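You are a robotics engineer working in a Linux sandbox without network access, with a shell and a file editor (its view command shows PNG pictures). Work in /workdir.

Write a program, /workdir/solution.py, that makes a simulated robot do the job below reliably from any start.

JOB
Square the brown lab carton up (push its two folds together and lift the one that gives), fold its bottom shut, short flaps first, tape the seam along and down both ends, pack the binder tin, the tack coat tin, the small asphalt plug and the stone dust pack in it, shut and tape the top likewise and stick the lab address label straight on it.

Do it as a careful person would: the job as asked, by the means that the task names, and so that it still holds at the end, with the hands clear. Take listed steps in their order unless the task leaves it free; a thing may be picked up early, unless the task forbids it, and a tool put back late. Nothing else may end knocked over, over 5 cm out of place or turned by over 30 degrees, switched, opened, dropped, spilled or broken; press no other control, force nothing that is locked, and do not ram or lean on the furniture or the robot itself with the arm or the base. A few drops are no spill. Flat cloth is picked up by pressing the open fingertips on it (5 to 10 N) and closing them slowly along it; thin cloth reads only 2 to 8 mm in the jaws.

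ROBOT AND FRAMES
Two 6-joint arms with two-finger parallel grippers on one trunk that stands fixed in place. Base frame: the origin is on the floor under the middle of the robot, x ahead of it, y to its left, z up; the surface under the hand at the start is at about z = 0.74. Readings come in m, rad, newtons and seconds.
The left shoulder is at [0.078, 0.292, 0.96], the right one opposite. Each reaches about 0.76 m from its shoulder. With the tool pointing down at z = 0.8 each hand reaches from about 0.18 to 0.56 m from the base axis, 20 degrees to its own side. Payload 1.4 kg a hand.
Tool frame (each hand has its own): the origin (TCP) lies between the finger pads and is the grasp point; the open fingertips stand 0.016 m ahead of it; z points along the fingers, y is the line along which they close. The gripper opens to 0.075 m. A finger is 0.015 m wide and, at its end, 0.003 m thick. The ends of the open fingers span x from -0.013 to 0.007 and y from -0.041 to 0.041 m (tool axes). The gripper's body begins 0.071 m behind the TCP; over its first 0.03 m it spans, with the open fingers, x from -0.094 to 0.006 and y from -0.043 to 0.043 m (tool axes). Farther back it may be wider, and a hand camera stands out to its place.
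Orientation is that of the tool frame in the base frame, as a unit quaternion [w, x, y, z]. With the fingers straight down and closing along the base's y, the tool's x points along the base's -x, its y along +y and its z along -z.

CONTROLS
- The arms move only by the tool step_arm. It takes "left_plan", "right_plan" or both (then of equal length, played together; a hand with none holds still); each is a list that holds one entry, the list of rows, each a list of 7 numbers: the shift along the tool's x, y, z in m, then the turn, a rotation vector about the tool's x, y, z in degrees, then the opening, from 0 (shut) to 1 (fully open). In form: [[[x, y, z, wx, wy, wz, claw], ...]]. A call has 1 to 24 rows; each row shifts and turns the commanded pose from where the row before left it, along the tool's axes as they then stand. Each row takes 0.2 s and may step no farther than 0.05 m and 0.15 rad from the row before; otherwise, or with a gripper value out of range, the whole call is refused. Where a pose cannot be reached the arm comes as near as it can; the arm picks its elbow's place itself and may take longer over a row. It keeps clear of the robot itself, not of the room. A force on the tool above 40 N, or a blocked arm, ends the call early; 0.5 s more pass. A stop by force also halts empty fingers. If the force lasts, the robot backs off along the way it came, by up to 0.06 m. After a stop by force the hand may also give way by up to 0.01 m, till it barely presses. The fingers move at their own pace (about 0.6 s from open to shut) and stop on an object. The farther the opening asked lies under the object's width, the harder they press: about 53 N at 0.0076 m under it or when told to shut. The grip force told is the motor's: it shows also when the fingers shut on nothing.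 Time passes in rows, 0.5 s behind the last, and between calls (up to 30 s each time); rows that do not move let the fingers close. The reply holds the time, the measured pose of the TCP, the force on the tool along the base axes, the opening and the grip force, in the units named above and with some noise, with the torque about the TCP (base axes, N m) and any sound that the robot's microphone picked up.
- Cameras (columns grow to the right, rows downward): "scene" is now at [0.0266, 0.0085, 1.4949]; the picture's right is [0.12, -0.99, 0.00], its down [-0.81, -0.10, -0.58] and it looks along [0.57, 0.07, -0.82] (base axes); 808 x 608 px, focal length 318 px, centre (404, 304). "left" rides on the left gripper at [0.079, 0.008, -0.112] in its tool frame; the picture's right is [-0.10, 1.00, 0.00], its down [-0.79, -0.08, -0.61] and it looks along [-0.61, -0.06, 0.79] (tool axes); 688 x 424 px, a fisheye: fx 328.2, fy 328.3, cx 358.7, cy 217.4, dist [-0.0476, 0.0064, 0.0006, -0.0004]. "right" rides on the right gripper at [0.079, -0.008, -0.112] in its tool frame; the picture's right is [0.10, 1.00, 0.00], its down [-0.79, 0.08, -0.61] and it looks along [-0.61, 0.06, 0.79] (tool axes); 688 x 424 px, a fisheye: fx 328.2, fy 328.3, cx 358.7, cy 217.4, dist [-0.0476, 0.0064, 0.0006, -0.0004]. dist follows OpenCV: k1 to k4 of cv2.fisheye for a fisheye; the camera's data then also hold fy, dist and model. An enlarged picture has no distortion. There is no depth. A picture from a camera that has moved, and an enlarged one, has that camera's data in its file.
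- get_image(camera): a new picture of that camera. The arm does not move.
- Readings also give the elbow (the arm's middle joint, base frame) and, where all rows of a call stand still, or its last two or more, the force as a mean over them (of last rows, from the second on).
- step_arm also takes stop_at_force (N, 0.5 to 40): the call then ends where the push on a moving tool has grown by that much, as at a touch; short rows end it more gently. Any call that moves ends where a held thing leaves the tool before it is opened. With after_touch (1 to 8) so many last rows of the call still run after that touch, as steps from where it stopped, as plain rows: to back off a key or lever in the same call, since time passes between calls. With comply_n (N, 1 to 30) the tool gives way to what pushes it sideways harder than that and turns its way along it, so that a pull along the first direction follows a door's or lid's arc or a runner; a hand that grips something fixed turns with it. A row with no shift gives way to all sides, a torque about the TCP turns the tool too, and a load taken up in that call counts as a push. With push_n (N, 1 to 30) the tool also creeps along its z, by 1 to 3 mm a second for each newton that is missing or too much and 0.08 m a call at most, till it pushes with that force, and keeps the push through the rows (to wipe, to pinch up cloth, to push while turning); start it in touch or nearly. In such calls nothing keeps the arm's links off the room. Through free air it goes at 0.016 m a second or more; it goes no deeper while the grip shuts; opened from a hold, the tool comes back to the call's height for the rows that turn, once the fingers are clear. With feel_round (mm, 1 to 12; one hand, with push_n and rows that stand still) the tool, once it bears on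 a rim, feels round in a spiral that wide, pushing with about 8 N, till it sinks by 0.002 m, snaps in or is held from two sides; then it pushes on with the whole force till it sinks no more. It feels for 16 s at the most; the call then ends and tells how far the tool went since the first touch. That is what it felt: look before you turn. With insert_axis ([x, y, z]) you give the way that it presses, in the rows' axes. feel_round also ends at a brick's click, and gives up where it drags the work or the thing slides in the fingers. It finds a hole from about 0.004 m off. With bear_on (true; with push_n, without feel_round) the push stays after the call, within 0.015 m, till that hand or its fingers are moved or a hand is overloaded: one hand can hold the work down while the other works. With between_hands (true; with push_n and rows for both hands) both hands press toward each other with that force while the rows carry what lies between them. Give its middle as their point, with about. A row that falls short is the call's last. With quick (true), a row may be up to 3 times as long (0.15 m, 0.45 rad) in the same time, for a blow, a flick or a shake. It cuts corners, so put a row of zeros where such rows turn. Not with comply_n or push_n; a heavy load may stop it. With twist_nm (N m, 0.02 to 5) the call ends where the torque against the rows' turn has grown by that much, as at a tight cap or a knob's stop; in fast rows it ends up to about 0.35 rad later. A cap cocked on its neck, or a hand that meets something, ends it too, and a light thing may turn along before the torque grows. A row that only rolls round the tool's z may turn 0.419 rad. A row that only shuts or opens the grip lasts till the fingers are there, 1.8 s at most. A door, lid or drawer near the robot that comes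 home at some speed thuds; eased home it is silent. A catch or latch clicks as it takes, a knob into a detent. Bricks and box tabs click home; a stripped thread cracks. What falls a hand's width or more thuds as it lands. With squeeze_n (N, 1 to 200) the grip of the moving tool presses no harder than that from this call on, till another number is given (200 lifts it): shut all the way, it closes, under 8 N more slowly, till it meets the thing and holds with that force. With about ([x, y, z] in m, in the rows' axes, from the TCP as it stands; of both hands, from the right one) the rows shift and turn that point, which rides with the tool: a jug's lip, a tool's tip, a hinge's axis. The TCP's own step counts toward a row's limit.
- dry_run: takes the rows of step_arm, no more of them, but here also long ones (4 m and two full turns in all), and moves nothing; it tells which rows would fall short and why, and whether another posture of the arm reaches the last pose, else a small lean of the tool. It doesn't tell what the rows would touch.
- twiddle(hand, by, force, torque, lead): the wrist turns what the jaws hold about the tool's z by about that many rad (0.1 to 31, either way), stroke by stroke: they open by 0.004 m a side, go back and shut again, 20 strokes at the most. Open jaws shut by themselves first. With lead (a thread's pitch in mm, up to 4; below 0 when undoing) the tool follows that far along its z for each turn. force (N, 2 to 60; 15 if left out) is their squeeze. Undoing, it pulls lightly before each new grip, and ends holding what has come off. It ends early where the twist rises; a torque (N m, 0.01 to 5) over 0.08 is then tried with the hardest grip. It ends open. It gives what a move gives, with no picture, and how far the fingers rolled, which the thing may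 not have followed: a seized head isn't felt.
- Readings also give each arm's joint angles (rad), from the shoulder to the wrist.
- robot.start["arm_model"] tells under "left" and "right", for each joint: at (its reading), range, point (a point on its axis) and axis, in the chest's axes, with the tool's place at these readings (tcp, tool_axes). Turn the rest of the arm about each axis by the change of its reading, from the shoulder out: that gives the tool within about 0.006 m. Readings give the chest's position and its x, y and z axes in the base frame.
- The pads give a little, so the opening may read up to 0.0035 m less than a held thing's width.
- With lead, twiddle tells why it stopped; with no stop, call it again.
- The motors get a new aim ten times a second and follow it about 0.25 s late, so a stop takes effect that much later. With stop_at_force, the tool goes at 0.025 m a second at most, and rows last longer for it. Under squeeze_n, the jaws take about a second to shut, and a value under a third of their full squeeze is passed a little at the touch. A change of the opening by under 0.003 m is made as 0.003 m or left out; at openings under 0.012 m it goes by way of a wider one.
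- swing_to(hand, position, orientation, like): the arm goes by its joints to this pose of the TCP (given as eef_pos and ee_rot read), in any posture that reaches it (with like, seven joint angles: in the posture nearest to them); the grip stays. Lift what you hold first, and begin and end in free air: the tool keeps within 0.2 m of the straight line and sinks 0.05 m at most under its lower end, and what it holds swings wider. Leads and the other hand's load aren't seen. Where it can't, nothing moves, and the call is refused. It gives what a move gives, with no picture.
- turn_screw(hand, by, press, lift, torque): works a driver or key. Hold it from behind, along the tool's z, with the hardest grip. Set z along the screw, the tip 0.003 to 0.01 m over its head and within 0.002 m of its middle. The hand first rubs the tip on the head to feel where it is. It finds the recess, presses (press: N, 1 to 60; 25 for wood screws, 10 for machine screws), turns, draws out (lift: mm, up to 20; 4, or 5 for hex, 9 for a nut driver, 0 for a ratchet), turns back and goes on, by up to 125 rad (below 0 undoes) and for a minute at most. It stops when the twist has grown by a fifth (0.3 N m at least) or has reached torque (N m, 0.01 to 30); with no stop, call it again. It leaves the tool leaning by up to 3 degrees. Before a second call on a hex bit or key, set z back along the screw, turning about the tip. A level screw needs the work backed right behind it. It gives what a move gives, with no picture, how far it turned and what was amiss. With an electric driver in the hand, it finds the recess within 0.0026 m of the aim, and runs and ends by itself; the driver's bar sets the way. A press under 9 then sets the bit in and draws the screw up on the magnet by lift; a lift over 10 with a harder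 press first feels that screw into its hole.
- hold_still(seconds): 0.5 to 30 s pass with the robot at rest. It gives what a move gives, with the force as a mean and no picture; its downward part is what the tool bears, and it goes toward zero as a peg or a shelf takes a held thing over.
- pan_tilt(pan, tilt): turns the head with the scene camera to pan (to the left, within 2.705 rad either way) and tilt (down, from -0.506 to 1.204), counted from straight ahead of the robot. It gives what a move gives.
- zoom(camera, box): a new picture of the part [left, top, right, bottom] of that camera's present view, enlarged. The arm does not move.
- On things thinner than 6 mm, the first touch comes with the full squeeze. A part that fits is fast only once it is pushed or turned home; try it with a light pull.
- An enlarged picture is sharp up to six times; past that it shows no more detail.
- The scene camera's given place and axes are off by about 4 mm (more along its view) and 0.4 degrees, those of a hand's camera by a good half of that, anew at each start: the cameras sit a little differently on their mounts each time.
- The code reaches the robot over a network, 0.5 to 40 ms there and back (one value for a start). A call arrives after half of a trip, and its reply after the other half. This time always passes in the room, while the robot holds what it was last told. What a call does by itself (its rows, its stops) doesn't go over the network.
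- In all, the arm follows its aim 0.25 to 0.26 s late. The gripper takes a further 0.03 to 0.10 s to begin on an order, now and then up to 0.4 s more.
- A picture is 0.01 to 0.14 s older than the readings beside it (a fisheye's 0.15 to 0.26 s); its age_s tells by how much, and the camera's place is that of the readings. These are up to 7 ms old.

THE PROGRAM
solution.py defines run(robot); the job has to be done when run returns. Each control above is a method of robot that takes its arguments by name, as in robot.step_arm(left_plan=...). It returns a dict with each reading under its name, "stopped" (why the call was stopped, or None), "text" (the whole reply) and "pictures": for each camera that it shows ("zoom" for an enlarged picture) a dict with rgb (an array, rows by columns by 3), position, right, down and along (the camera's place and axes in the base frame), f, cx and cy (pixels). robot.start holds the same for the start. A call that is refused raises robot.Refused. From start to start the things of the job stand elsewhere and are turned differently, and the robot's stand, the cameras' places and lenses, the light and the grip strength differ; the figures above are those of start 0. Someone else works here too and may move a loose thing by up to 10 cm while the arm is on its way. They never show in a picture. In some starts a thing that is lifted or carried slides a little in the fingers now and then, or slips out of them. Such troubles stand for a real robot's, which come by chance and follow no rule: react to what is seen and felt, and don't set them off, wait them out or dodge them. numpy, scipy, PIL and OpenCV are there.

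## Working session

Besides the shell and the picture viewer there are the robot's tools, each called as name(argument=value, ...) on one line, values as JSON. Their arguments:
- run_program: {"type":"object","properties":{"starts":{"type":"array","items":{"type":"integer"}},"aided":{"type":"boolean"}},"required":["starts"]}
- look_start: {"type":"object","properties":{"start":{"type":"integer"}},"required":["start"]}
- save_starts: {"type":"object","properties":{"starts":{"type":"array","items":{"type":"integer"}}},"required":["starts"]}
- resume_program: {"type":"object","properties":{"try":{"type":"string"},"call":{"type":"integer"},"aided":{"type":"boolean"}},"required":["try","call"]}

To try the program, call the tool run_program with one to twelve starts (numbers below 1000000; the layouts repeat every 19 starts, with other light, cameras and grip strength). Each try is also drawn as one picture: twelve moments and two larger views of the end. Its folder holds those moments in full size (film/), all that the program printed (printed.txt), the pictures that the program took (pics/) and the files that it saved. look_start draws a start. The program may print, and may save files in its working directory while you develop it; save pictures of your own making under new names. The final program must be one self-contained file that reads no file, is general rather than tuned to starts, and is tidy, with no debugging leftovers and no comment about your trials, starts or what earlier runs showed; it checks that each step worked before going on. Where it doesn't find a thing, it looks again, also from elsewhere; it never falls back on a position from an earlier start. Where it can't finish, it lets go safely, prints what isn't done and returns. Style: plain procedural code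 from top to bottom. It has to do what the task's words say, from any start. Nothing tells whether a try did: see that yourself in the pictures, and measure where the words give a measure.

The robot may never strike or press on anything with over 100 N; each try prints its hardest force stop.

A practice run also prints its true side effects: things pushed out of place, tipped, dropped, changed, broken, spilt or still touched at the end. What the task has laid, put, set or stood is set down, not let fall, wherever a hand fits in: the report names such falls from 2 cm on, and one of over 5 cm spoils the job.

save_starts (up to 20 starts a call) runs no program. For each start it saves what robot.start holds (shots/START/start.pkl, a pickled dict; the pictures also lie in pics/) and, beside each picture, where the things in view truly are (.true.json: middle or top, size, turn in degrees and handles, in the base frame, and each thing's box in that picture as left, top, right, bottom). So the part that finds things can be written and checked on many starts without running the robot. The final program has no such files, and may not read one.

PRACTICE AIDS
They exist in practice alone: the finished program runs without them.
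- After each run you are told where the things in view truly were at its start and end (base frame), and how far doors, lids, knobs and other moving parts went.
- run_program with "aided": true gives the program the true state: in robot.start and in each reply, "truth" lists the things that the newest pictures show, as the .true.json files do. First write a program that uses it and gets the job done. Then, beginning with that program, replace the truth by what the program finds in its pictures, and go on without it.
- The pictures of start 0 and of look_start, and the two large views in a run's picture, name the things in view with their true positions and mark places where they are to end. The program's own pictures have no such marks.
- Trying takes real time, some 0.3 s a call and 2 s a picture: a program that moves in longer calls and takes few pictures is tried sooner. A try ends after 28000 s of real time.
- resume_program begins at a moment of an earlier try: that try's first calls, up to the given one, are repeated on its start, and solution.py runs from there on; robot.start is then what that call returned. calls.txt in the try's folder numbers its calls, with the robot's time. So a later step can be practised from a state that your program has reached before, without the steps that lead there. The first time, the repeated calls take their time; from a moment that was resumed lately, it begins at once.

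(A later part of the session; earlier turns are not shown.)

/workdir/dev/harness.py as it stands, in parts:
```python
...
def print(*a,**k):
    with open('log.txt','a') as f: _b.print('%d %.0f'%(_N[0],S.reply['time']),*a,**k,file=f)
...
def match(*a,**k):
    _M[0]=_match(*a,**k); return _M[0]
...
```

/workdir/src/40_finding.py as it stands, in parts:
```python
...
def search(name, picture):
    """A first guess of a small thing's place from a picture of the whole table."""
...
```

```bash
cd /workdir; cut -c1-260 runs/074_start9/log.txt | head -90
```

```text
1 1 == step 0 look at the table cpu 0
5 6   seen scene gun err [-4.6  3.3] -2.0 share 0.87 vis 1.00
6 6   carton lying [0.455 0.052] -90.7 fold 2.0 share 0.98 wall - bot -,-,-,- top -,-,-,-
7 6   seen scene label err [0.4 2.6] -0.5 share 0.84 vis 1.00
8 6   seen scene binder tin err [-3.  -0.4]  share 0.69 vis 1.00
9 6   seen scene tack coat tin err [-5.1 -0.1]  share 0.69 vis 1.00
10 6   seen scene small asphalt plug err [-11.7   2.1]  share 0.88 vis 1.00
11 6   seen scene stone dust pack err [-0.6  0.8] -0.3 share 0.40 vis 1.00
11 6 == step 1 calibrate the arms cpu 2
56 55 solved 20 [ 0.5  0.5  0.7 -6.2  5.5  0.2] (array([ 0. , -0.4,  0.6, -0.3, -0.5, -2. ]), array([-2., -1.,  4., -1.,  3.,  1.,  2., -4., -2.])) (array([-0.1, -0.8, -0.5,  3.9, -1.6,  0.8]), array([ 0.,  0., -3., -1.,  0.,  1., -3., -3., -0.]))
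56 55 == step 2 find the things cpu 7
59 60   seen scene gun [ 0.456 -0.272] share 0.87 vis 1.00
60 60   carton lying [0.452 0.048] -90.3 fold 2.0 share 0.98 wall - bot -,-,-,- top -,-,-,-
61 60   seen scene label err [-5.3 -3.1] -0.5 share 0.83 vis 1.00
62 60   seen scene binder tin err [-9.5 -4.6]  share 0.69 vis 1.00
63 60   seen scene tack coat tin None share 0.45 vis 1.00
64 60   seen scene small asphalt plug err [-15.9  -1.3]  share 0.88 vis 1.00
65 60   seen scene stone dust pack err [-7.1 -4.4] -0.7 share 0.39 vis 1.00
67 60   seen scene tack coat tin None share 0.45 vis 1.00
69 64   seen left tack coat tin err [ -1.2 -23.8]  share 0.64 vis 0.98
69 64 == step 3 move the tape gun aside cpu 8
72 67   seen scene tack coat tin None share 0.45 vis 1.00
73 67   seen scene gun [ 0.456 -0.271] share 0.87 vis 1.00
73 67   choose put the gun down [(0.37 -0.59 37) [[ 0.385 -0.3    0.772] z[ 0.21  0.03 -0.98]]] 14
75 70   seen right gun err [5.  2.4] 0.4 share 0.94 vis 0.67
91 92   seen scene gun err [-14.3   2.4] 0.0 share 0.91 vis 0.95
92 92   seen scene tack coat tin None share 0.45 vis 1.00
93 92   seen scene gun err [-12.8   2.4] 0.0 share 0.91 vis 0.95
93 92 == step 4 square the carton up cpu 10
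95 92   seen scene tack coat tin None share 0.45 vis 1.00
96 92   carton lying [0.453 0.047] -90.3 fold 0.1 share 0.99 wall - bot -,-,-,- top -,-,-,-
98 92   seen scene tack coat tin None share 0.45 vis 1.00
99 92   carton lying [0.452 0.047] -90.9 fold 2.0 share 0.98 wall - bot -,-,-,- top -,-,-,-
99 92   choose open the carton (0.37 -0.10 -90) 51
101 98   carton lying [0.453 0.047] -90.9 fold 2.0 share 0.99 err [-6.8 -2.8] -0.9 wall 2 bot 0,-0,0,0 top 0,-,0,-
103 101     drag_f 1328  l tip [0.455 0.156 0.753] off [ 1. -1. 11.] F [-3.  1.  6.] w 0.000 r tip [ 0.451 -0.06   0.755] off [ 0.  2. 13.] F [-2. -2.  7.] w 0.000 | [0.46  0.05  0.746] -90.0 wall 2 bot 0,-0,0,0 top 0,-,0,- 
106 107     drag_f 1329  l tip [0.384 0.015 0.754] off [11.  5. 11.] F [-1.  2.  3.] w 0.000 r tip [ 0.397 -0.193  0.755] off [24. 16. 12.] F [2. 2. 4.] w 0.000 | [ 0.404 -0.072  0.747] -85.4 wall 2 bot 0,-0,0,0 top 0,-,0,0 
108 108     drag_f 1330  l tip [0.373 0.013 0.797] off [ 1.  3. -3.] F [-0.  0. -2.] w 0.000 r tip [ 0.37  -0.207  0.798] off [-2.  3. -2.] F [ 1.  0. -1.] w 0.000 | [ 0.402 -0.075  0.747] -87.7 wall 2 bot 0,-0,0,0 top 0,-,-,0 
111 113   seen scene tack coat tin None share 0.45 vis 1.00
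112 113   carton lying [ 0.392 -0.076] -88.4 fold 2.0 share 0.98 wall - bot -,-0,-,- top -,-,-,-
112 113   choose open the carton (0.37 -0.10 -90) 51
114 118   carton lying [ 0.394 -0.076] -88.6 fold 2.0 share 0.99 err [-8.1 -2. ] -0.9 wall 2 bot 0,-0,0,0 top 0,-,0,-
116 121     drag_f 1328  l tip [0.39  0.031 0.754] off [ 1. -3. 12.] F [-3.  0.  6.] w 0.000 r tip [ 0.397 -0.186  0.754] off [ 2.  0. 12.] F [-1. -1.  8.] w 0.000 | [ 0.402 -0.075  0.747] -87.7 wall 2 bot 0,-0,0,0 top 0,-,0,- 
118 123     drag_f 1329  l tip [0.381 0.019 0.753] off [ 9.  8. 11.] F [-2.  4.  4.] w 0.000 r tip [ 0.396 -0.196  0.755] off [23. 14. 12.] F [2. 2. 5.] w 0.000 | [ 0.398 -0.082  0.747] -86.3 wall 2 bot 0,-0,0,0 top 0,-,0,- 
120 124     drag_f 1330  l tip [0.373 0.013 0.798] off [ 1.  3. -2.] F [ 0.  0. -2.] w 0.000 r tip [ 0.37  -0.208  0.796] off [-2.  2. -4.] F [-0. -1. -1.] w 0.000 | [ 0.396 -0.084  0.747] -87.9 wall 2 bot 0,-0,0,0 top 0,-,0,0 
123 129   seen scene tack coat tin None share 0.45 vis 1.00
124 129   carton lying [ 0.386 -0.086] -88.8 fold 2.0 share 0.98 wall - bot -,-0,-,- top -,-,-,-
124 129   choose open the carton (0.37 -0.10 -90) 51
126 134   carton lying [ 0.388 -0.086] -88.6 fold 2.0 share 0.99 err [-8.  -1.9] -0.7 wall 2 bot 0,-0,0,0 top 0,-,0,-
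128 137     drag_f 1328  l tip [0.386 0.021 0.755] off [ 2. -3. 13.] F [-3.  2.  6.] w 0.000 r tip [ 0.39  -0.195  0.753] off [ 2.  0. 11.] F [-2. -0.  8.] w 0.000 | [ 0.396 -0.085  0.747] -87.9 wall 2 bot 0,-0,0,0 top 0,-,0,- 
130 139     drag_f 1329  l tip [0.382 0.017 0.753] off [ 9.  7. 11.] F [-1.  3.  4.] w 0.000 r tip [ 0.39  -0.197  0.755] off [17. 12. 12.] F [0. 1. 6.] w 0.000 | [ 0.396 -0.085  0.747] -87.5 wall 2 bot 0,-0,0,0 top 0,-,0,- 
132 141     drag_f 1330  l tip [0.373 0.012 0.797] off [ 1.  2. -3.] F [-1.  2. -3.] w 0.000 r tip [ 0.368 -0.208  0.797] off [-3.  2. -3.] F [-1. -0. -4.] w 0.000 | [ 0.394 -0.086  0.747] -88.2 wall 2 bot 0,-0,0,0 top 0,-,0,0 
135 146   seen scene tack coat tin None share 0.45 vis 1.00
136 146   carton lying [ 0.384 -0.088] -88.8 fold 2.0 share 0.98 wall - bot -,-0,-,- top -,-,-,-
136 146   choose open the carton (0.37 -0.10 -90) 51
138 151   carton lying [ 0.386 -0.089] -89.0 fold 2.0 share 0.99 err [-7.9 -3. ] -0.9 wall 2 bot 0,-0,0,0 top 0,-,0,-
140 153     drag_f 1328  l tip [0.383 0.019 0.755] off [ 1. -3. 13.] F [-0.  1.  6.] w 0.000 r tip [ 0.388 -0.198  0.753] off [ 2. -0. 11.] F [-1. -1.  9.] w 0.000 | [ 0.394 -0.086  0.747] -88.2 wall 2 bot 0,0,0,0 top 0,-,0,- 
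142 156     drag_f 1329  l tip [0.381 0.016 0.753] off [ 8.  6. 11.] F [2. 2. 5.] w 0.000 r tip [ 0.388 -0.2    0.754] off [15. 10. 12.] F [1. 2. 8.] w 0.000 | [ 0.394 -0.086  0.747] -87.9 wall 2 bot 0,0,0,0 top 0,-,0,- 
144 157     drag_f 1330  l tip [0.373 0.012 0.798] off [ 1.  2. -2.] F [-0.  1. -2.] w 0.000 r tip [ 0.37  -0.209  0.796] off [-2.  1. -4.] F [ 5.  3. -3.] w 0.000 | [ 0.394 -0.088  0.747] -88.9 wall 2 bot 0,0,0,0 top 0,-,0,- 
144 157 square_carton: the flat carton would not slide
147 162   seen scene tack coat tin None share 0.45 vis 1.00
148 162   carton lying [ 0.385 -0.089] -89.1 fold 0.2 share 0.99 wall - bot -,0,-,- top -,-,-,-
150 162   seen scene tack coat tin None share 0.45 vis 1.00
151 162   carton lying [ 0.384 -0.089] -89.5 fold 2.0 share 0.98 wall - bot -,0,-,- top -,-,-,-
151 162   choose open the carton (0.37 -0.10 -90) 51
153 168   carton lying [ 0.385 -0.089] -89.7 fold 2.0 share 0.99 err [-8.1 -1.9] -0.8 wall 2 bot 0,0,0,0 top 0,-,0,-
155 170     drag_f 1328  l tip [0.384 0.016 0.755] off [ 1. -5. 13.] F [1. 0. 6.] w 0.000 r tip [ 0.387 -0.2    0.753] off [ 2. -1. 11.] F [-2. -1. 10.] w 0.000 | [ 0.394 -0.088  0.747] -88.9 wall 2 bot 0,0,0,0 top 0,-,0,- 
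157 173     drag_f 1329  l tip [0.383 0.015 0.754] off [11.  4. 12.] F [1. 2. 4.] w 0.000 r tip [ 0.387 -0.202  0.754] off [14.  8. 12.] F [-3.  2.  7.] w 0.000 | [ 0.394 -0.088  0.747] -88.9 wall 2 bot 0,0,0,0 top 0,-,0,- 
159 174     drag_f 1330  l tip [0.374 0.011 0.798] off [ 2.  1. -2.] F [ 5. -3. -4.] w 0.000 r tip [ 0.37  -0.209  0.796] off [-2.  1. -4.] F [-2.  1. -5.] w 0.000 | [ 0.391 -0.09   0.747] -90.5 wall 2 bot 0,0,0,0 top 0,-,0,- 
162 179   seen scene tack coat tin None share 0.45 vis 1.00
163 179   carton lying [ 0.382 -0.092] -91.3 fold 2.0 share 0.98 wall - bot -,0,-,- top -,-,-,-
163 179   choose open the carton (0.37 -0.10 -90) 51
165 183   carton lying [ 0.382 -0.091] -91.0 fold 2.0 share 0.98 err [-9.1 -1. ] -0.5 wall 2 bot 0,0,0,- top 0,-,0,0
167 184     break_ 1341  l tip [0.39  0.138 0.762] off [ 2. -1.  3.] F [-2.  1.  2.] w 0.000 r tip [ 0.378 -0.324  0.765] off [ 0. -1.  1.] F [-0. -0.  1.] w 0.000 | [ 0.391 -0.09   0.747] -90.5 wall 2 bot 0,0,0,- top 0,-,0,0 
169 188     break_ 1344  l tip [0.388 0.139 0.744] off [0. 0. 0.] F [1. 1. 0.] w 0.000 | [ 0.391 -0.09   0.747] -90.5 wall 2 bot 0,0,0,- top 0,-,0,0 
171 189     break_ 1345  l tip [0.387 0.137 0.749] off [-1. -2. -3.] F [ 1. -0. -1.] w 0.000 | [ 0.391 -0.09   0.747] -90.5 wall 2 bot 0,0,0,- top 0,-,0,0 
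173 193     break_ 1344  r tip [ 0.377 -0.325  0.743] off [0. 0. 0.] F [-2.  0.  1.] w 0.000 | [ 0.391 -0.09   0.747] -90.5 wall 2 bot 0,0,0,- top 0,-,0,0 
175 194     break_ 1345  r tip [ 0.376 -0.324  0.747] off [-1.  1. -4.] F [ 1.  1. -3.] w 0.000 | [ 0.391 -0.09   0.747] -90.5 wall 2 bot 0,0,0,- top 0,-,0,0 
177 195     break_ 1346  l tip [0.389 0.139 0.747] off [ 1. -1.  2.] F [ 1. -0.  2.] w 0.000 r tip [ 0.377 -0.323  0.749] off [-2.  1. -4.] F [-1.  0. -1.] w 0.000 | [ 0.391 -0.09   0.747] -90.5 wall 2 bot 0,0,0,- top 0,-,0,0 
179 196     break_ 1346  l tip [0.387 0.14  0.745] off [ 1. -1.  2.] F [-3. -0.  2.] w 0.000 | [ 0.391 -0.09   0.747] -90.5 wall 2 bot 0,0,0,- top 0,-,0,0 
181 196     break_ 1348  l tip [0.386 0.137 0.744] off [0. 1. 1.] F [-5.  1.  2.] w 0.000 r tip [ 0.376 -0.319  0.75 ] off [-2.  0. -4.] F [-4.  2.  0.] w 0.000 | [ 0.391 -0.09   0.747] -90.5 wall 2 bot 0,0,0,- top 0,-,0,0 
183 197     break_ 1348  l tip [0.386 0.132 0.744] off [-0.  1.  1.] F [ 4.  1. -3.] w 0.000 r tip [ 0.378 -0.316  0.75 ] off [-1. -1. -4.] F [ 2. -2. -1.] w 0.000 | [ 0.391 -0.09   0.747] -90.5 wall 2 bot 0,0,0,- top 0,-,0,0 
185 198     break_ 1348  l tip [0.385 0.127 0.744] off [-1.  0.  1.] F [0. 1. 0.] w 0.000 r tip [ 0.377 -0.311  0.749] off [-2. -1. -4.] F [-1.  0.  2.] w 0.000 | [ 0.391 -0.09   0.747] -90.5 wall 2 bot 0,0,0,- top 0,-,0,0 
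187 199     break_ 1348  l tip [0.385 0.123 0.744] off [-0.  0.  0.] F [ 0. -0. -1.] w 0.000 r tip [ 0.377 -0.306  0.75 ] off [-1. -0. -4.] F [ 4. -3. -3.] w 0.000 | [ 0.391 -0.09   0.747] -90.5 wall 2 bot 0,0,0,- top 0,-,0,0 
189 200     break_ 1348  l tip [0.385 0.119 0.744] off [-1.  1. -0.] F [-0.  1. -1.] w 0.000 r tip [ 0.378 -0.303  0.749] off [-1. -1. -4.] F [ 2. -2. -1.] w 0.000 | [ 0.391 -0.088  0.747] -90.5 wall 2 bot 0,0,0,- top 0,-,0,0 
191 200     break_ 1348  l tip [0.386 0.118 0.743] off [-0.  5. -1.] F [-0.  3.  1.] w 0.000 r tip [ 0.379 -0.302  0.749] off [ 0. -5. -4.] F [ 0. -4. -0.] w 0.000 | [ 0.391 -0.087  0.747] -90.5 wall 2 bot 0,0,0,- top 0,-,0,0 
193 201     break_ 1355  l tip [0.385 0.118 0.744] off [ 1. 11. -5.] F [1. 4. 1.] w 0.000 r tip [ 0.378 -0.301  0.749] off [  3. -16.  -6.] F [ 5. -7. -2.] w 0.000 | [ 0.391 -0.087  0.747] -90.5 wall 2 bot 0,0,0,- top 0,-,0,0 
195 203     break_ 1355  l tip [0.385 0.117 0.744] off [  2.  23. -13.] F [-0.  8. -0.] w 0.000 r tip [ 0.378 -0.3    0.75 ] off [  7. -32. -13.] F [ 3. -9. -1.] w 0.000 | [ 0.392 -0.087  0.747] -90.7 wall 2 bot 0,0,0,- top 0,-,0,0 
197 204     break_ 1355  l tip [0.386 0.116 0.744] off [  3.  29. -18.] F [ 2. 10. -0.] w 0.000 r tip [ 0.376 -0.299  0.759] off [  7. -38. -21.] F [ 1. -9. -1.] w 0.000 | [ 0.39  -0.087  0.751] -90.7 wall 5 bot 0,0,0,- top 0,-,0,0 
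199 205     break_ 1355  l tip [0.386 0.115 0.745] off [  3.  29. -19.] F [ 2. 10. -0.] w 0.000 r tip [ 0.374 -0.298  0.779] off [  4. -36. -20.] F [ 0. -9. -3.] w 0.000 | [ 0.39  -0.086  0.761] -91.1 wall 10 bot 0,0,0,- top 0,-,0,0 
```

```bash
cd /workdir; grep -v '^[0-9]* [0-9]*     ' runs/074_start2/log.txt | cut -c1-220 | head -70
```

```text
1 1 == step 0 look at the table cpu 1
6 5   seen scene gun err [ 5.5 -0.4] -1.0 share 0.85 vis 0.98
7 5   carton lying [0.31  0.098] -89.8 fold 2.0 share 0.95 wall 2 bot 0,-,-,0 top -,-,-,-
8 5   seen scene label err [ 0.  -3.3] 1.0 share 0.78 vis 0.90
9 5   seen scene binder tin err [ 1.6 -1.2]  share 0.71 vis 1.00
10 5   seen scene tack coat tin err [ 4.1 -1. ]  share 0.72 vis 1.00
11 5   seen scene small asphalt plug err [ 0.3 -0.7]  share 0.87 vis 1.00
12 5   seen scene stone dust pack err [ 0.4 -1.6] 1.0 share 0.42 vis 1.00
12 5 == step 1 calibrate the arms cpu 2
55 54 solved 19 [-1.3  0.1  1.3  4.8  6.5 -3.5] (array([ 0.6, -0.5,  0.1,  1.8, -1.2,  1.5]), array([ 7.,  1., -1.,  2., -0., -0., -1.,  2.,  0.])) (array([ 0.4, -0.5, -0.3,  2.8, -0.5, -2.2]), array([ 7., -2., -3.,  1.,
55 54 == step 2 find the things cpu 8
58 59   seen scene gun err [-1.1  2.6] -0.8 share 0.86 vis 0.97
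59 59   carton lying [0.303 0.101] -89.9 fold 2.0 share 0.98 wall 2 bot 0,-,-,- top -,-,-,-
60 59   seen scene label err [-3.4  0.1] 0.0 share 0.78 vis 0.89
61 59   seen scene binder tin err [-4.3  0.4]  share 0.71 vis 1.00
62 59   seen scene tack coat tin err [-6.  2.]  share 0.72 vis 1.00
63 59   seen scene small asphalt plug err [-6.9  1.1]  share 0.87 vis 1.00
64 59   seen scene stone dust pack err [-5.2  0. ] -0.7 share 0.42 vis 1.00
64 59 == step 3 move the tape gun aside cpu 9
66 59   seen scene gun err [-2.5  3.3] -0.8 share 0.86 vis 0.96
66 59   choose put the gun down [(0.40 -0.54 45) [[ 0.242 -0.247  0.772] z[ 0.  0. -1.]]] 11
68 63   seen right gun err [-6.3  6.3] 2.2 share 0.88 vis 0.62
84 85   seen scene gun err [-3.   3.1] -2.0 share 0.90 vis 1.00
84 85 == step 4 square the carton up cpu 9
86 85   carton lying [0.304 0.101] -89.8 fold 1.5 share 0.98 wall 2 bot 0,-,-,- top -,-,-,-
88 85   carton lying [0.303 0.101] -89.8 fold 2.0 share 0.98 wall 2 bot 0,-,-,- top -,-,-,-
88 85   choose open the carton (0.31 -0.10 -90) 20
90 90   carton lying [0.305 0.101] -90.4 fold 2.0 share 0.98 err [-4.6  0.5] -0.4 wall 2 bot 0,-0,0,0 top 0,-,0,0
100 105   carton lying [ 0.31  -0.079] -90.3 fold 2.0 share 0.98 err [-7.  1.] -0.1 wall 2 bot 0,-0,0,0 top 0,-,0,0
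100 105   choose open the carton (0.31 -0.10 -90) 20
102 109   carton lying [ 0.312 -0.079] -90.3 fold 2.0 share 0.97 err [-5.6  1. ] -0.1 wall 2 bot 0,-0,0,0 top 0,-,0,-
111 120   carton lying [ 0.31  -0.084] -89.4 fold 2.0 share 0.98 err [-6.5  1.5] 0.1 wall 2 bot 0,-0,0,0 top 0,-,-,0
111 120   choose open the carton (0.31 -0.10 -90) 20
113 125   carton lying [ 0.312 -0.084] -89.4 fold 2.0 share 0.98 err [-5.1  1. ] 0.1 wall 2 bot 0,-0,0,0 top 0,-,0,-
122 136   carton lying [ 0.311 -0.085] -90.0 fold 2.0 share 0.98 err [-5.6  1.6] 0.0 wall 2 bot 0,-0,0,0 top 0,-,-,0
122 136   choose open the carton (0.31 -0.10 -90) 20
124 139   carton lying [ 0.311 -0.085] -90.0 fold 2.0 share 0.98 err [-6.   1.6] 0.0 wall 2 bot 0,-0,0,0 top 0,-,0,-
132 149 square_carton: nothing was felt under the hand
139 158   carton lying [ 0.311 -0.086] -89.8 fold 0.7 share 0.96 err [-5.6  1.1] 0.2 wall 2 bot 0,-0,0,0 top 0,-,0,-
141 158   carton lying [ 0.31  -0.085] -90.1 fold 2.0 share 0.98 err [-6.5 -0.4] -0.1 wall 2 bot -,-0,-,- top -,-,-,-
141 158   choose open the carton (0.31 -0.10 -90) 20
143 162   carton lying [ 0.311 -0.085] -89.7 fold 2.0 share 0.98 err [-6.   1.6] 0.3 wall 2 bot 0,-0,0,0 top 0,-,0,-
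151 172 square_carton: nothing was felt under the hand
158 180   carton lying [ 0.313 -0.086] -89.8 fold -0.0 share 0.96 err [-4.1  0.6] 0.2 wall 2 bot 0,-0,0,0 top 0,-,0,-
160 180   carton lying [ 0.311 -0.085] -90.0 fold 2.0 share 0.98 err [-6.2 -0.4] 0.0 wall 2 bot -,-0,-,- top -,-,-,-
160 180   choose open the carton (0.31 -0.10 -90) 20
162 184   carton lying [ 0.311 -0.085] -90.0 fold 2.0 share 0.98 err [-6.2  1.6] 0.0 wall 2 bot 0,-0,0,0 top 0,-,0,-
170 194 square_carton: nothing was felt under the hand
177 203   carton lying [ 0.311 -0.086] -89.8 fold 0.7 share 0.96 err [-5.7  1.1] 0.2 wall 2 bot 0,-0,0,0 top 0,-,0,-
179 203   carton lying [ 0.31  -0.085] -90.1 fold 2.0 share 0.98 err [-6.7 -0.4] -0.1 wall 2 bot -,-0,-,- top -,-,-,-
179 203   choose open the carton (0.31 -0.10 -90) 20
181 207   carton lying [ 0.311 -0.085] -89.8 fold 2.0 share 0.98 err [-5.7  2. ] 0.2 wall 2 bot 0,-0,0,0 top 0,-,0,-
226 236   !! stopped stopped in row 3 (left hand): the force on the tool passed its limit at 40 N (the readings are from after the stop); the commanded pose is now the measured one
226 236 square_carton: the move was stopped: stopped in row 3 (left hand): the force on the tool passed its limit at 40 N (the readings are from after the stop); the commanded pose is now the measured one
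230 243 FAILED square the carton up
```

```bash
cd /workdir; cat > dev/log.py <<'E'
import sys,re
f=sys.argv[1]; a=int(sys.argv[2]) if len(sys.argv)>2 else 0; b=int(sys.argv[3]) if len(sys.argv)>3 else 10**9; skip=sys.argv[4] if len(sys.argv)>4 else 'zzzz'
for l in open('/workdir/runs/%s/log.txt'%f):
    m=re.match(r'(\d+) ',l)
    if m and not a<=int(m.group(1))<=b or re.search(skip,l): continue
    l=re.sub(r'\[ +','[',re.sub(r' +',' ',l.rstrip())); l=re.sub(r'(?<![\d])0\.(\d)',r'.\1',l); l=re.sub(r'\.(?=[ \]])','',l); l=l.replace(' ]',']').replace(' w .000','').replace(' tip ',' ')
    print(l[:250])
E
python3 dev/log.py 074_start9 200 310 'tack coat' | sed 's/ bot .*//'; python3 dev/log.py 074_start2 185 230 | sed 's/ bot .*//'
```

```text
201 206 bend_o 1376 l [.386 .115 .746] off [3 33 -23] F [-1 11 -1] r [.375 -.291 .798] off [6 -42 -19] F [2 -14 0] | [.39 -.084 .77] -90.9 wall 18
203 208 bend_o 1376 l [.386 .115 .746] off [2 34 -25] F [6 7 -6] r [.376 -.279 .826] off [4 -40 -15] F [-1 -11 2] | [.39 -.078 .784] -90.7 wall 28
205 209 bend_o 1376 l [.39 .1 .749] off [6 34 -26] F [2 11 -2] r [.376 -.263 .866] off [3 -30 -7] F [-2 -10 5] | [.392 -.077 .806] -91.6 wall 47
207 210 bend_o 1376 l [.388 .085 .745] off [4 22 -18] F [-4 7 1] r [.377 -.248 .891] off [0 -16 -2] F [3 -6 2] | [.393 -.077 .817] -91.4 wall 60
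209 212 bend_o 1376 l [.392 .07 .745] off [8 16 -8] F [-5 8 5] r [.379 -.225 .908] off [-0 -6 -0] F [1 -4 4] | [.396 -.073 .826] -92.0 wall 74
211 213 bend_o 1376 l [.386 .057 .746] off [2 8 -8] F [0 2 -2] r [.38 -.184 .915] off [-1 -2 3] F [2 -2 3] | [.392 -.06 .829] -90.9 wall 93
213 215 bend_o 1376 l [.386 .057 .746] off [1 8 -9] F [-1 2 -1] r [.382 -.141 .908] off [-0 -1 3] F [0 -1 3] | [.392 -.038 .826] -90.7 wall 109
215 216 bend_o 1376 l [.386 .055 .748] off [2 7 -8] F [3 2 -1] r [.382 -.114 .897] off [-0 -1 2] F [-2 -2 1] | [.393 -.024 .821] -90.9 wall 120
217 218 bend_o 1376 l [.386 .055 .748] off [1 6 -7] F [1 1 -1] r [.382 -.093 .883] off [-1 -3 3] F [-2 -2 2] | [.393 -.016 .815] -91.4 wall 129
220 245 bend_o 1379 l [.385 .058 .744] off [1 -1 6] F [-0 0 3] r [.382 -.126 .897] off [-1 2 -4] F [-0 0 -0] | [.392 -.032 .819] -91.6 wall 118
222 247 bend_o 1379 l [.385 .058 .744] off [1 -1 6] F [-1 0 2] r [.38 -.161 .906] off [-2 2 -5] F [-1 0 -2] | [.391 -.048 .825] -91.4 wall 106
224 248 bend_o 1379 l [.385 .058 .744] off [1 -1 6] F [-0 -0 4] r [.38 -.198 .908] off [-2 1 -5] F [-0 0 -2] | [.39 -.067 .828] -91.6 wall 93
226 250 bend_o 1379 l [.385 .059 .744] off [1 -5 6] F [1 -1 1] r [.38 -.228 .907] off [-1 1 -2] F [5 0 0] | [.39 -.081 .828] -91.4 wall 83
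228 251 bend_o 1380 l [.382 .097 .76] off [-3 -0 -3] F [-1 -2 -2] r [.379 -.262 .927] off [-1 2 -2] F [-8 3 -3] | [.39 -.082 .828] -91.4 wall 82
235 260 carton lying [.381 -.085] -92.5 fold 84.2 share .96 err [-7.8 -3] -1.5 wall 82
239 269 bend_o 1376 l [.387 .05 .75] off [0 5 -5] F [-1 0 -2] r [.375 -.199 .915] off [-0 -1 2] F [-3 -1 -0] | [.39 -.072 .829] -91.6 wall 92
241 271 bend_o 1376 l [.387 .05 .75] off [0 5 -6] F [-2 2 0] r [.377 -.156 .909] off [-0 -1 3] F [-3 -2 2] | [.39 -.052 .825] -91.6 wall 107
243 272 bend_o 1376 l [.387 .05 .75] off [0 5 -6] F [2 1 -1] r [.379 -.129 .898] off [0 -1 3] F [-2 -1 2] | [.391 -.04 .819] -91.8 wall 117
245 274 bend_o 1376 l [.387 .049 .751] off [0 5 -6] F [1 1 -0] r [.38 -.108 .885] off [-0 -3 3] F [0 -1 2] | [.391 -.03 .812] -91.8 wall 126
248 301 bend_o 1379 l [.387 .054 .744] off [1 -2 5] F [1 -2 1] r [.378 -.141 .902] off [-1 3 1] F [-6 -1 0] | [.39 -.045 .821] -92.0 wall 114
250 303 bend_o 1379 l [.387 .054 .744] off [0 -2 5] F [-1 1 2] r [.376 -.175 .912] off [-1 3 1] F [-0 0 0] | [.39 -.062 .826] -92.0 wall 102
252 304 bend_o 1379 l [.387 .054 .744] off [0 -2 5] F [-1 0 3] r [.375 -.21 .916] off [-1 3 2] F [-2 1 -0] | [.389 -.08 .829] -92.3 wall 90
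254 306 bend_o 1379 l [.387 .056 .744] off [0 -5 5] F [1 -1 -0] r [.373 -.241 .912] off [-1 3 4] F [-3 2 0] | [.388 -.095 .827] -92.0 wall 80
256 307 bend_o 1380 l [.385 .094 .76] off [-4 -0 -4] F [-3 -2 -1] r [.372 -.278 .929] off [-0 1 1] F [-2 1 -2] | [.388 -.096 .827] -92.0 wall 80
261 315 carton lying [.379 -.097] -93.5 fold 81.4 share .96 err [-9.1 -1.9] -1.5 wall 80
265 323 bend_o 1376 l [.388 .041 .75] off [2 5 -5] F [-6 1 4] r [.371 -.207 .914] off [-1 -1 1] F [3 0 2] | [.389 -.079 .828] -92.7 wall 93
267 325 bend_o 1376 l [.388 .041 .751] off [1 5 -5] F [-0 0 -1] r [.373 -.164 .908] off [-2 -1 2] F [-1 -2 2] | [.39 -.059 .824] -92.9 wall 108
269 327 bend_o 1376 l [.388 .041 .751] off [1 5 -6] F [0 -0 -1] r [.376 -.137 .897] off [-1 -1 2] F [2 -1 2] | [.39 -.046 .819] -92.5 wall 118
271 328 bend_o 1376 l [.388 .041 .751] off [1 5 -6] F [0 0 -1] r [.376 -.116 .885] off [-1 -3 3] F [0 -1 1] | [.392 -.038 .812] -92.5 wall 126
274 355 bend_o 1379 l [.388 .046 .744] off [1 -1 5] F [1 1 2] r [.375 -.148 .901] off [-1 4 -0] F [-1 1 -0] | [.391 -.052 .82] -92.7 wall 115
276 357 bend_o 1379 l [.388 .046 .744] off [1 -1 5] F [2 1 2] r [.373 -.183 .912] off [-1 3 1] F [6 1 2] | [.39 -.07 .826] -92.7 wall 103
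278 359 bend_o 1379 l [.388 .046 .744] off [1 -1 5] F [0 1 2] r [.371 -.22 .915] off [-1 2 2] F [0 1 -1] | [.389 -.088 .829] -92.7 wall 90
280 360 bend_o 1379 l [.388 .048 .744] off [0 -4 5] F [1 -1 -0] r [.369 -.25 .912] off [-1 1 4] F [6 -2 3] | [.388 -.104 .827] -92.7 wall 80
282 362 bend_o 1380 l [.386 .086 .761] off [-4 1 -3] F [-7 -2 2] r [.367 -.285 .928] off [-1 2 -0] F [-4 2 0] | [.388 -.104 .827] -92.7 wall 79
287 369 carton lying [.379 -.106] -93.8 fold 81.3 share .96 err [-9.9 -1.7] -.8 wall 79
291 378 bend_o 1376 l [.386 .032 .751] off [-1 4 -4] F [-2 1 0] r [.369 -.218 .91] off [-2 -4 -3] F [-1 0 -1] | [.388 -.089 .829] -92.9 wall 93
293 380 bend_o 1376 l [.386 .032 .752] off [-1 4 -4] F [-1 1 -0] r [.372 -.174 .904] off [-1 -2 -2] F [1 -0 -0] | [.389 -.068 .824] -93.2 wall 109
295 381 bend_o 1376 l [.386 .032 .752] off [-1 4 -5] F [0 1 0] r [.375 -.146 .898] off [-0 -1 2] F [-0 -1 0] | [.39 -.056 .819] -92.9 wall 118
297 383 bend_o 1376 l [.386 .032 .752] off [-1 4 -5] F [-1 1 -1] r [.376 -.125 .885] off [-1 -3 3] F [2 -2 2] | [.39 -.048 .812] -93.0 wall 126
300 410 bend_o 1379 l [.387 .037 .744] off [-0 -2 5] F [-2 0 3] r [.374 -.157 .901] off [-1 3 -0] F [1 -0 0] | [.39 -.062 .82] -93.2 wall 115
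302 412 bend_o 1379 l [.387 .037 .744] off [-0 -2 6] F [-1 0 2] r [.372 -.19 .911] off [-1 4 0] F [0 1 -0] | [.389 -.078 .826] -93.2 wall 104
304 413 bend_o 1379 l [.387 .037 .744] off [-0 -2 6] F [-1 -0 2] r [.369 -.227 .915] off [-2 3 2] F [-8 3 -1] | [.388 -.097 .829] -93.2 wall 91
306 415 bend_o 1379 l [.387 .039 .744] off [-1 -4 5] F [1 -2 -0] r [.367 -.258 .912] off [-2 2 4] F [-4 1 1] | [.387 -.113 .827] -93.2 wall 80
308 416 bend_o 1380 l [.386 .077 .759] off [-4 0 -5] F [2 -0 -2] r [.366 -.293 .929] off [-1 2 0] F [-7 4 -2] | [.387 -.113 .827] -93.2 wall 80
310 424 square_carton: the carton does not stay square
185 212 break_ 1344 l [.31 .146 .741] off [0 0 0] F [-1 -1 -2] | [.317 -.087 .747] -90.0 wall 2
187 212 break_ 1345 l [.31 .145 .748] off [0 -1 -1] F [1 1 -1] | [.317 -.087 .747] -90.0 wall 2
189 217 break_ 1344 r [.309 -.32 .739] off [0 0 0] F [2 -0 0] | [.317 -.087 .747] -90.0 wall 2
191 218 break_ 1345 r [.309 -.319 .745] off [-1 0 -2] F [1 -0 -3] | [.317 -.087 .747] -90.0 wall 2
193 218 break_ 1346 l [.311 .146 .744] off [0 -0 2] F [-0 -1 1] r [.308 -.318 .746] off [-2 -0 -3] F [-0 -1 -1] | [.317 -.087 .747] -90.0 wall 2
195 219 break_ 1346 l [.311 .146 .742] off [0 -0 2] F [0 0 1] r [.309 -.317 .747] off [-3 -0 -2] F [-0 -2 -2] | [.317 -.087 .747] -90.0 wall 2
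197 220 break_ 1348 l [.311 .142 .742] off [1 0 2] F [1 2 -3] r [.31 -.313 .747] off [-2 -1 -1] F [1 -1 -1] | [.317 -.087 .747] -90.0 wall 2
199 221 break_ 1348 l [.311 .137 .742] off [0 0 2] F [1 0 1] r [.309 -.309 .746] off [-3 -2 -2] F [1 -1 -1] | [.317 -.087 .747] -90.0 wall 2
201 221 break_ 1348 l [.311 .133 .742] off [0 0 2] F [0 1 1] r [.31 -.304 .746] off [-2 -1 -2] F [2 -1 -1] | [.317 -.087 .747] -90.0 wall 2
203 222 break_ 1348 l [.31 .128 .742] off [-0 0 1] F [-1 0 1] r [.311 -.3 .746] off [-2 -2 -2] F [1 -1 -1] | [.317 -.085 .747] -90.0 wall 2
205 223 break_ 1348 l [.31 .127 .741] off [-0 4 1] F [-0 3 1] r [.314 -.298 .746] off [1 -4 -3] F [1 -3 2] | [.317 -.084 .747] -90.0 wall 2
207 224 break_ 1348 l [.311 .127 .741] off [0 7 0] F [4 6 2] r [.317 -.298 .745] off [4 -8 -4] F [1 -4 -1] | [.317 -.084 .747] -90.0 wall 2
209 225 break_ 1355 l [.311 .127 .741] off [-1 10 -5] F [1 5 3] r [.315 -.298 .745] off [5 -16 -6] F [-2 -3 1] | [.317 -.084 .747] -90.0 wall 2
211 226 break_ 1355 l [.311 .126 .742] off [-2 20 -13] F [2 7 1] r [.314 -.296 .745] off [10 -30 -14] F [-0 -8 -0] | [.317 -.084 .747] -90.0 wall 2
213 227 break_ 1355 l [.312 .126 .742] off [-2 26 -18] F [-0 10 1] r [.312 -.295 .758] off [10 -36 -19] F [5 -13 -3] | [.316 -.083 .752] -90.2 wall 6
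215 228 break_ 1355 l [.312 .125 .743] off [-2 26 -19] F [-0 9 0] r [.31 -.293 .778] off [7 -33 -18] F [0 -9 -0] | [.316 -.083 .762] -90.5 wall 9
217 229 break_ 1355 l [.313 .123 .744] off [-1 35 -28] F [-1 12 3] r [.31 -.291 .781] off [12 -45 -24] F [-4 -10 2] | [.316 -.082 .763] -90.5 wall 13
219 230 bend_o 1376 l [.313 .125 .744] off [-1 29 -22] F [4 11 0] r [.314 -.287 .795] off [10 -39 -19] F [2 -13 -1] | [.318 -.08 .77] -90.2 wall 18
221 232 bend_o 1376 l [.313 .124 .744] off [-2 29 -24] F [-1 12 -2] r [.314 -.275 .823] off [8 -36 -15] F [0 -12 2] | [.318 -.074 .784] -90.0 wall 29
223 233 bend_o 1376 l [.317 .109 .744] off [3 29 -27] F [1 13 -1] r [.313 -.26 .862] off [5 -28 -8] F [-1 -10 6] | [.319 -.075 .804] -90.9 wall 45
225 234 bend_o 1376 l [.317 .093 .743] off [4 18 -16] F [-1 8 0] r [.314 -.243 .889] off [1 -14 -1] F [2 -6 4] | [.32 -.074 .818] -91.1 wall 60
226 236 !! stopped stopped in row 3 (left hand): the force on the tool passed its limit at 40 N (the readings are from after the stop); the commanded pose is now the measured one
226 236 square_carton: the move was stopped: stopped in row 3 (left hand): the force on the tool passed its limit at 40 N (the readings are from after the stop); the commanded pose is now the measured one
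230 243 FAILED square the carton up
```

```bash
cd /workdir; ls; wc -l src/*.py dev/*.py | tail -80; ls runs | tail -10
```

```text
__pycache__
dev
pics
runs
shots
solution.py
src
start0
   133 src/20_shapes.py
   119 src/24_room.py
   157 src/26_motion.py
   177 src/30_pictures.py
   199 src/40_finding.py
   139 src/50_calibrate.py
   157 src/60_handling.py
   122 src/65_squaring.py
   115 src/70_turning.py
   148 src/75_closing.py
    50 src/90_run.py
     8 dev/base0.py
    27 dev/carve.py
    29 dev/e1.py
    17 dev/e10.py
     8 dev/e11.py
    18 dev/e12.py
    34 dev/e13.py
    17 dev/e14.py
    27 dev/e15.py
    40 dev/e16.py
    17 dev/e17.py
     7 dev/e18.py
    27 dev/e19.py
    14 dev/e2.py
    23 dev/e20.py
    22 dev/e21.py
    20 dev/e22.py
    36 dev/e23.py
    32 dev/e24.py
    31 dev/e25.py
    24 dev/e26.py
    19 dev/e27.py
    18 dev/e28.py
    45 dev/e29.py
    20 dev/e3.py
    14 dev/e30.py
    27 dev/e31.py
    33 dev/e32.py
    38 dev/e33.py
    19 dev/e34.py
    23 dev/e35.py
    41 dev/e36.py
     3 dev/e37.py
    19 dev/e38.py
    31 dev/e4.py
    15 dev/e5.py
    19 dev/e6.py
    23 dev/e7.py
    28 dev/e8.py
    29 dev/e9.py
    84 dev/harness.py
    61 dev/kin.py
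    29 dev/layouts.py
   335 dev/lib.py
     7 dev/log.py
    47 dev/mock.py
    61 dev/mock2.py
    42 dev/mock_stubs.py
    19 dev/rect.py
    21 dev/search_far.py
    45 dev/search_tape.py
    14 dev/sheet.py
     4 dev/sub.py
    21 dev/t1.py
    37 dev/t10.py
     9 dev/t11.py
    21 dev/t12.py
    18 dev/t13.py
    10 dev/t14.py
    19 dev/t2.py
    15 dev/t3.py
    16 dev/t4.py
    10 dev/t5.py
    33 dev/t6.py
    14 dev/t7.py
    17 dev/t8.py
    27 dev/t9.py
    97 dev/vis.py
  3793 total
071_start9
072_start21
072_start23
072_start27
072_start28
072_start30
072_start34
073_start21
074_start2
074_start9
```

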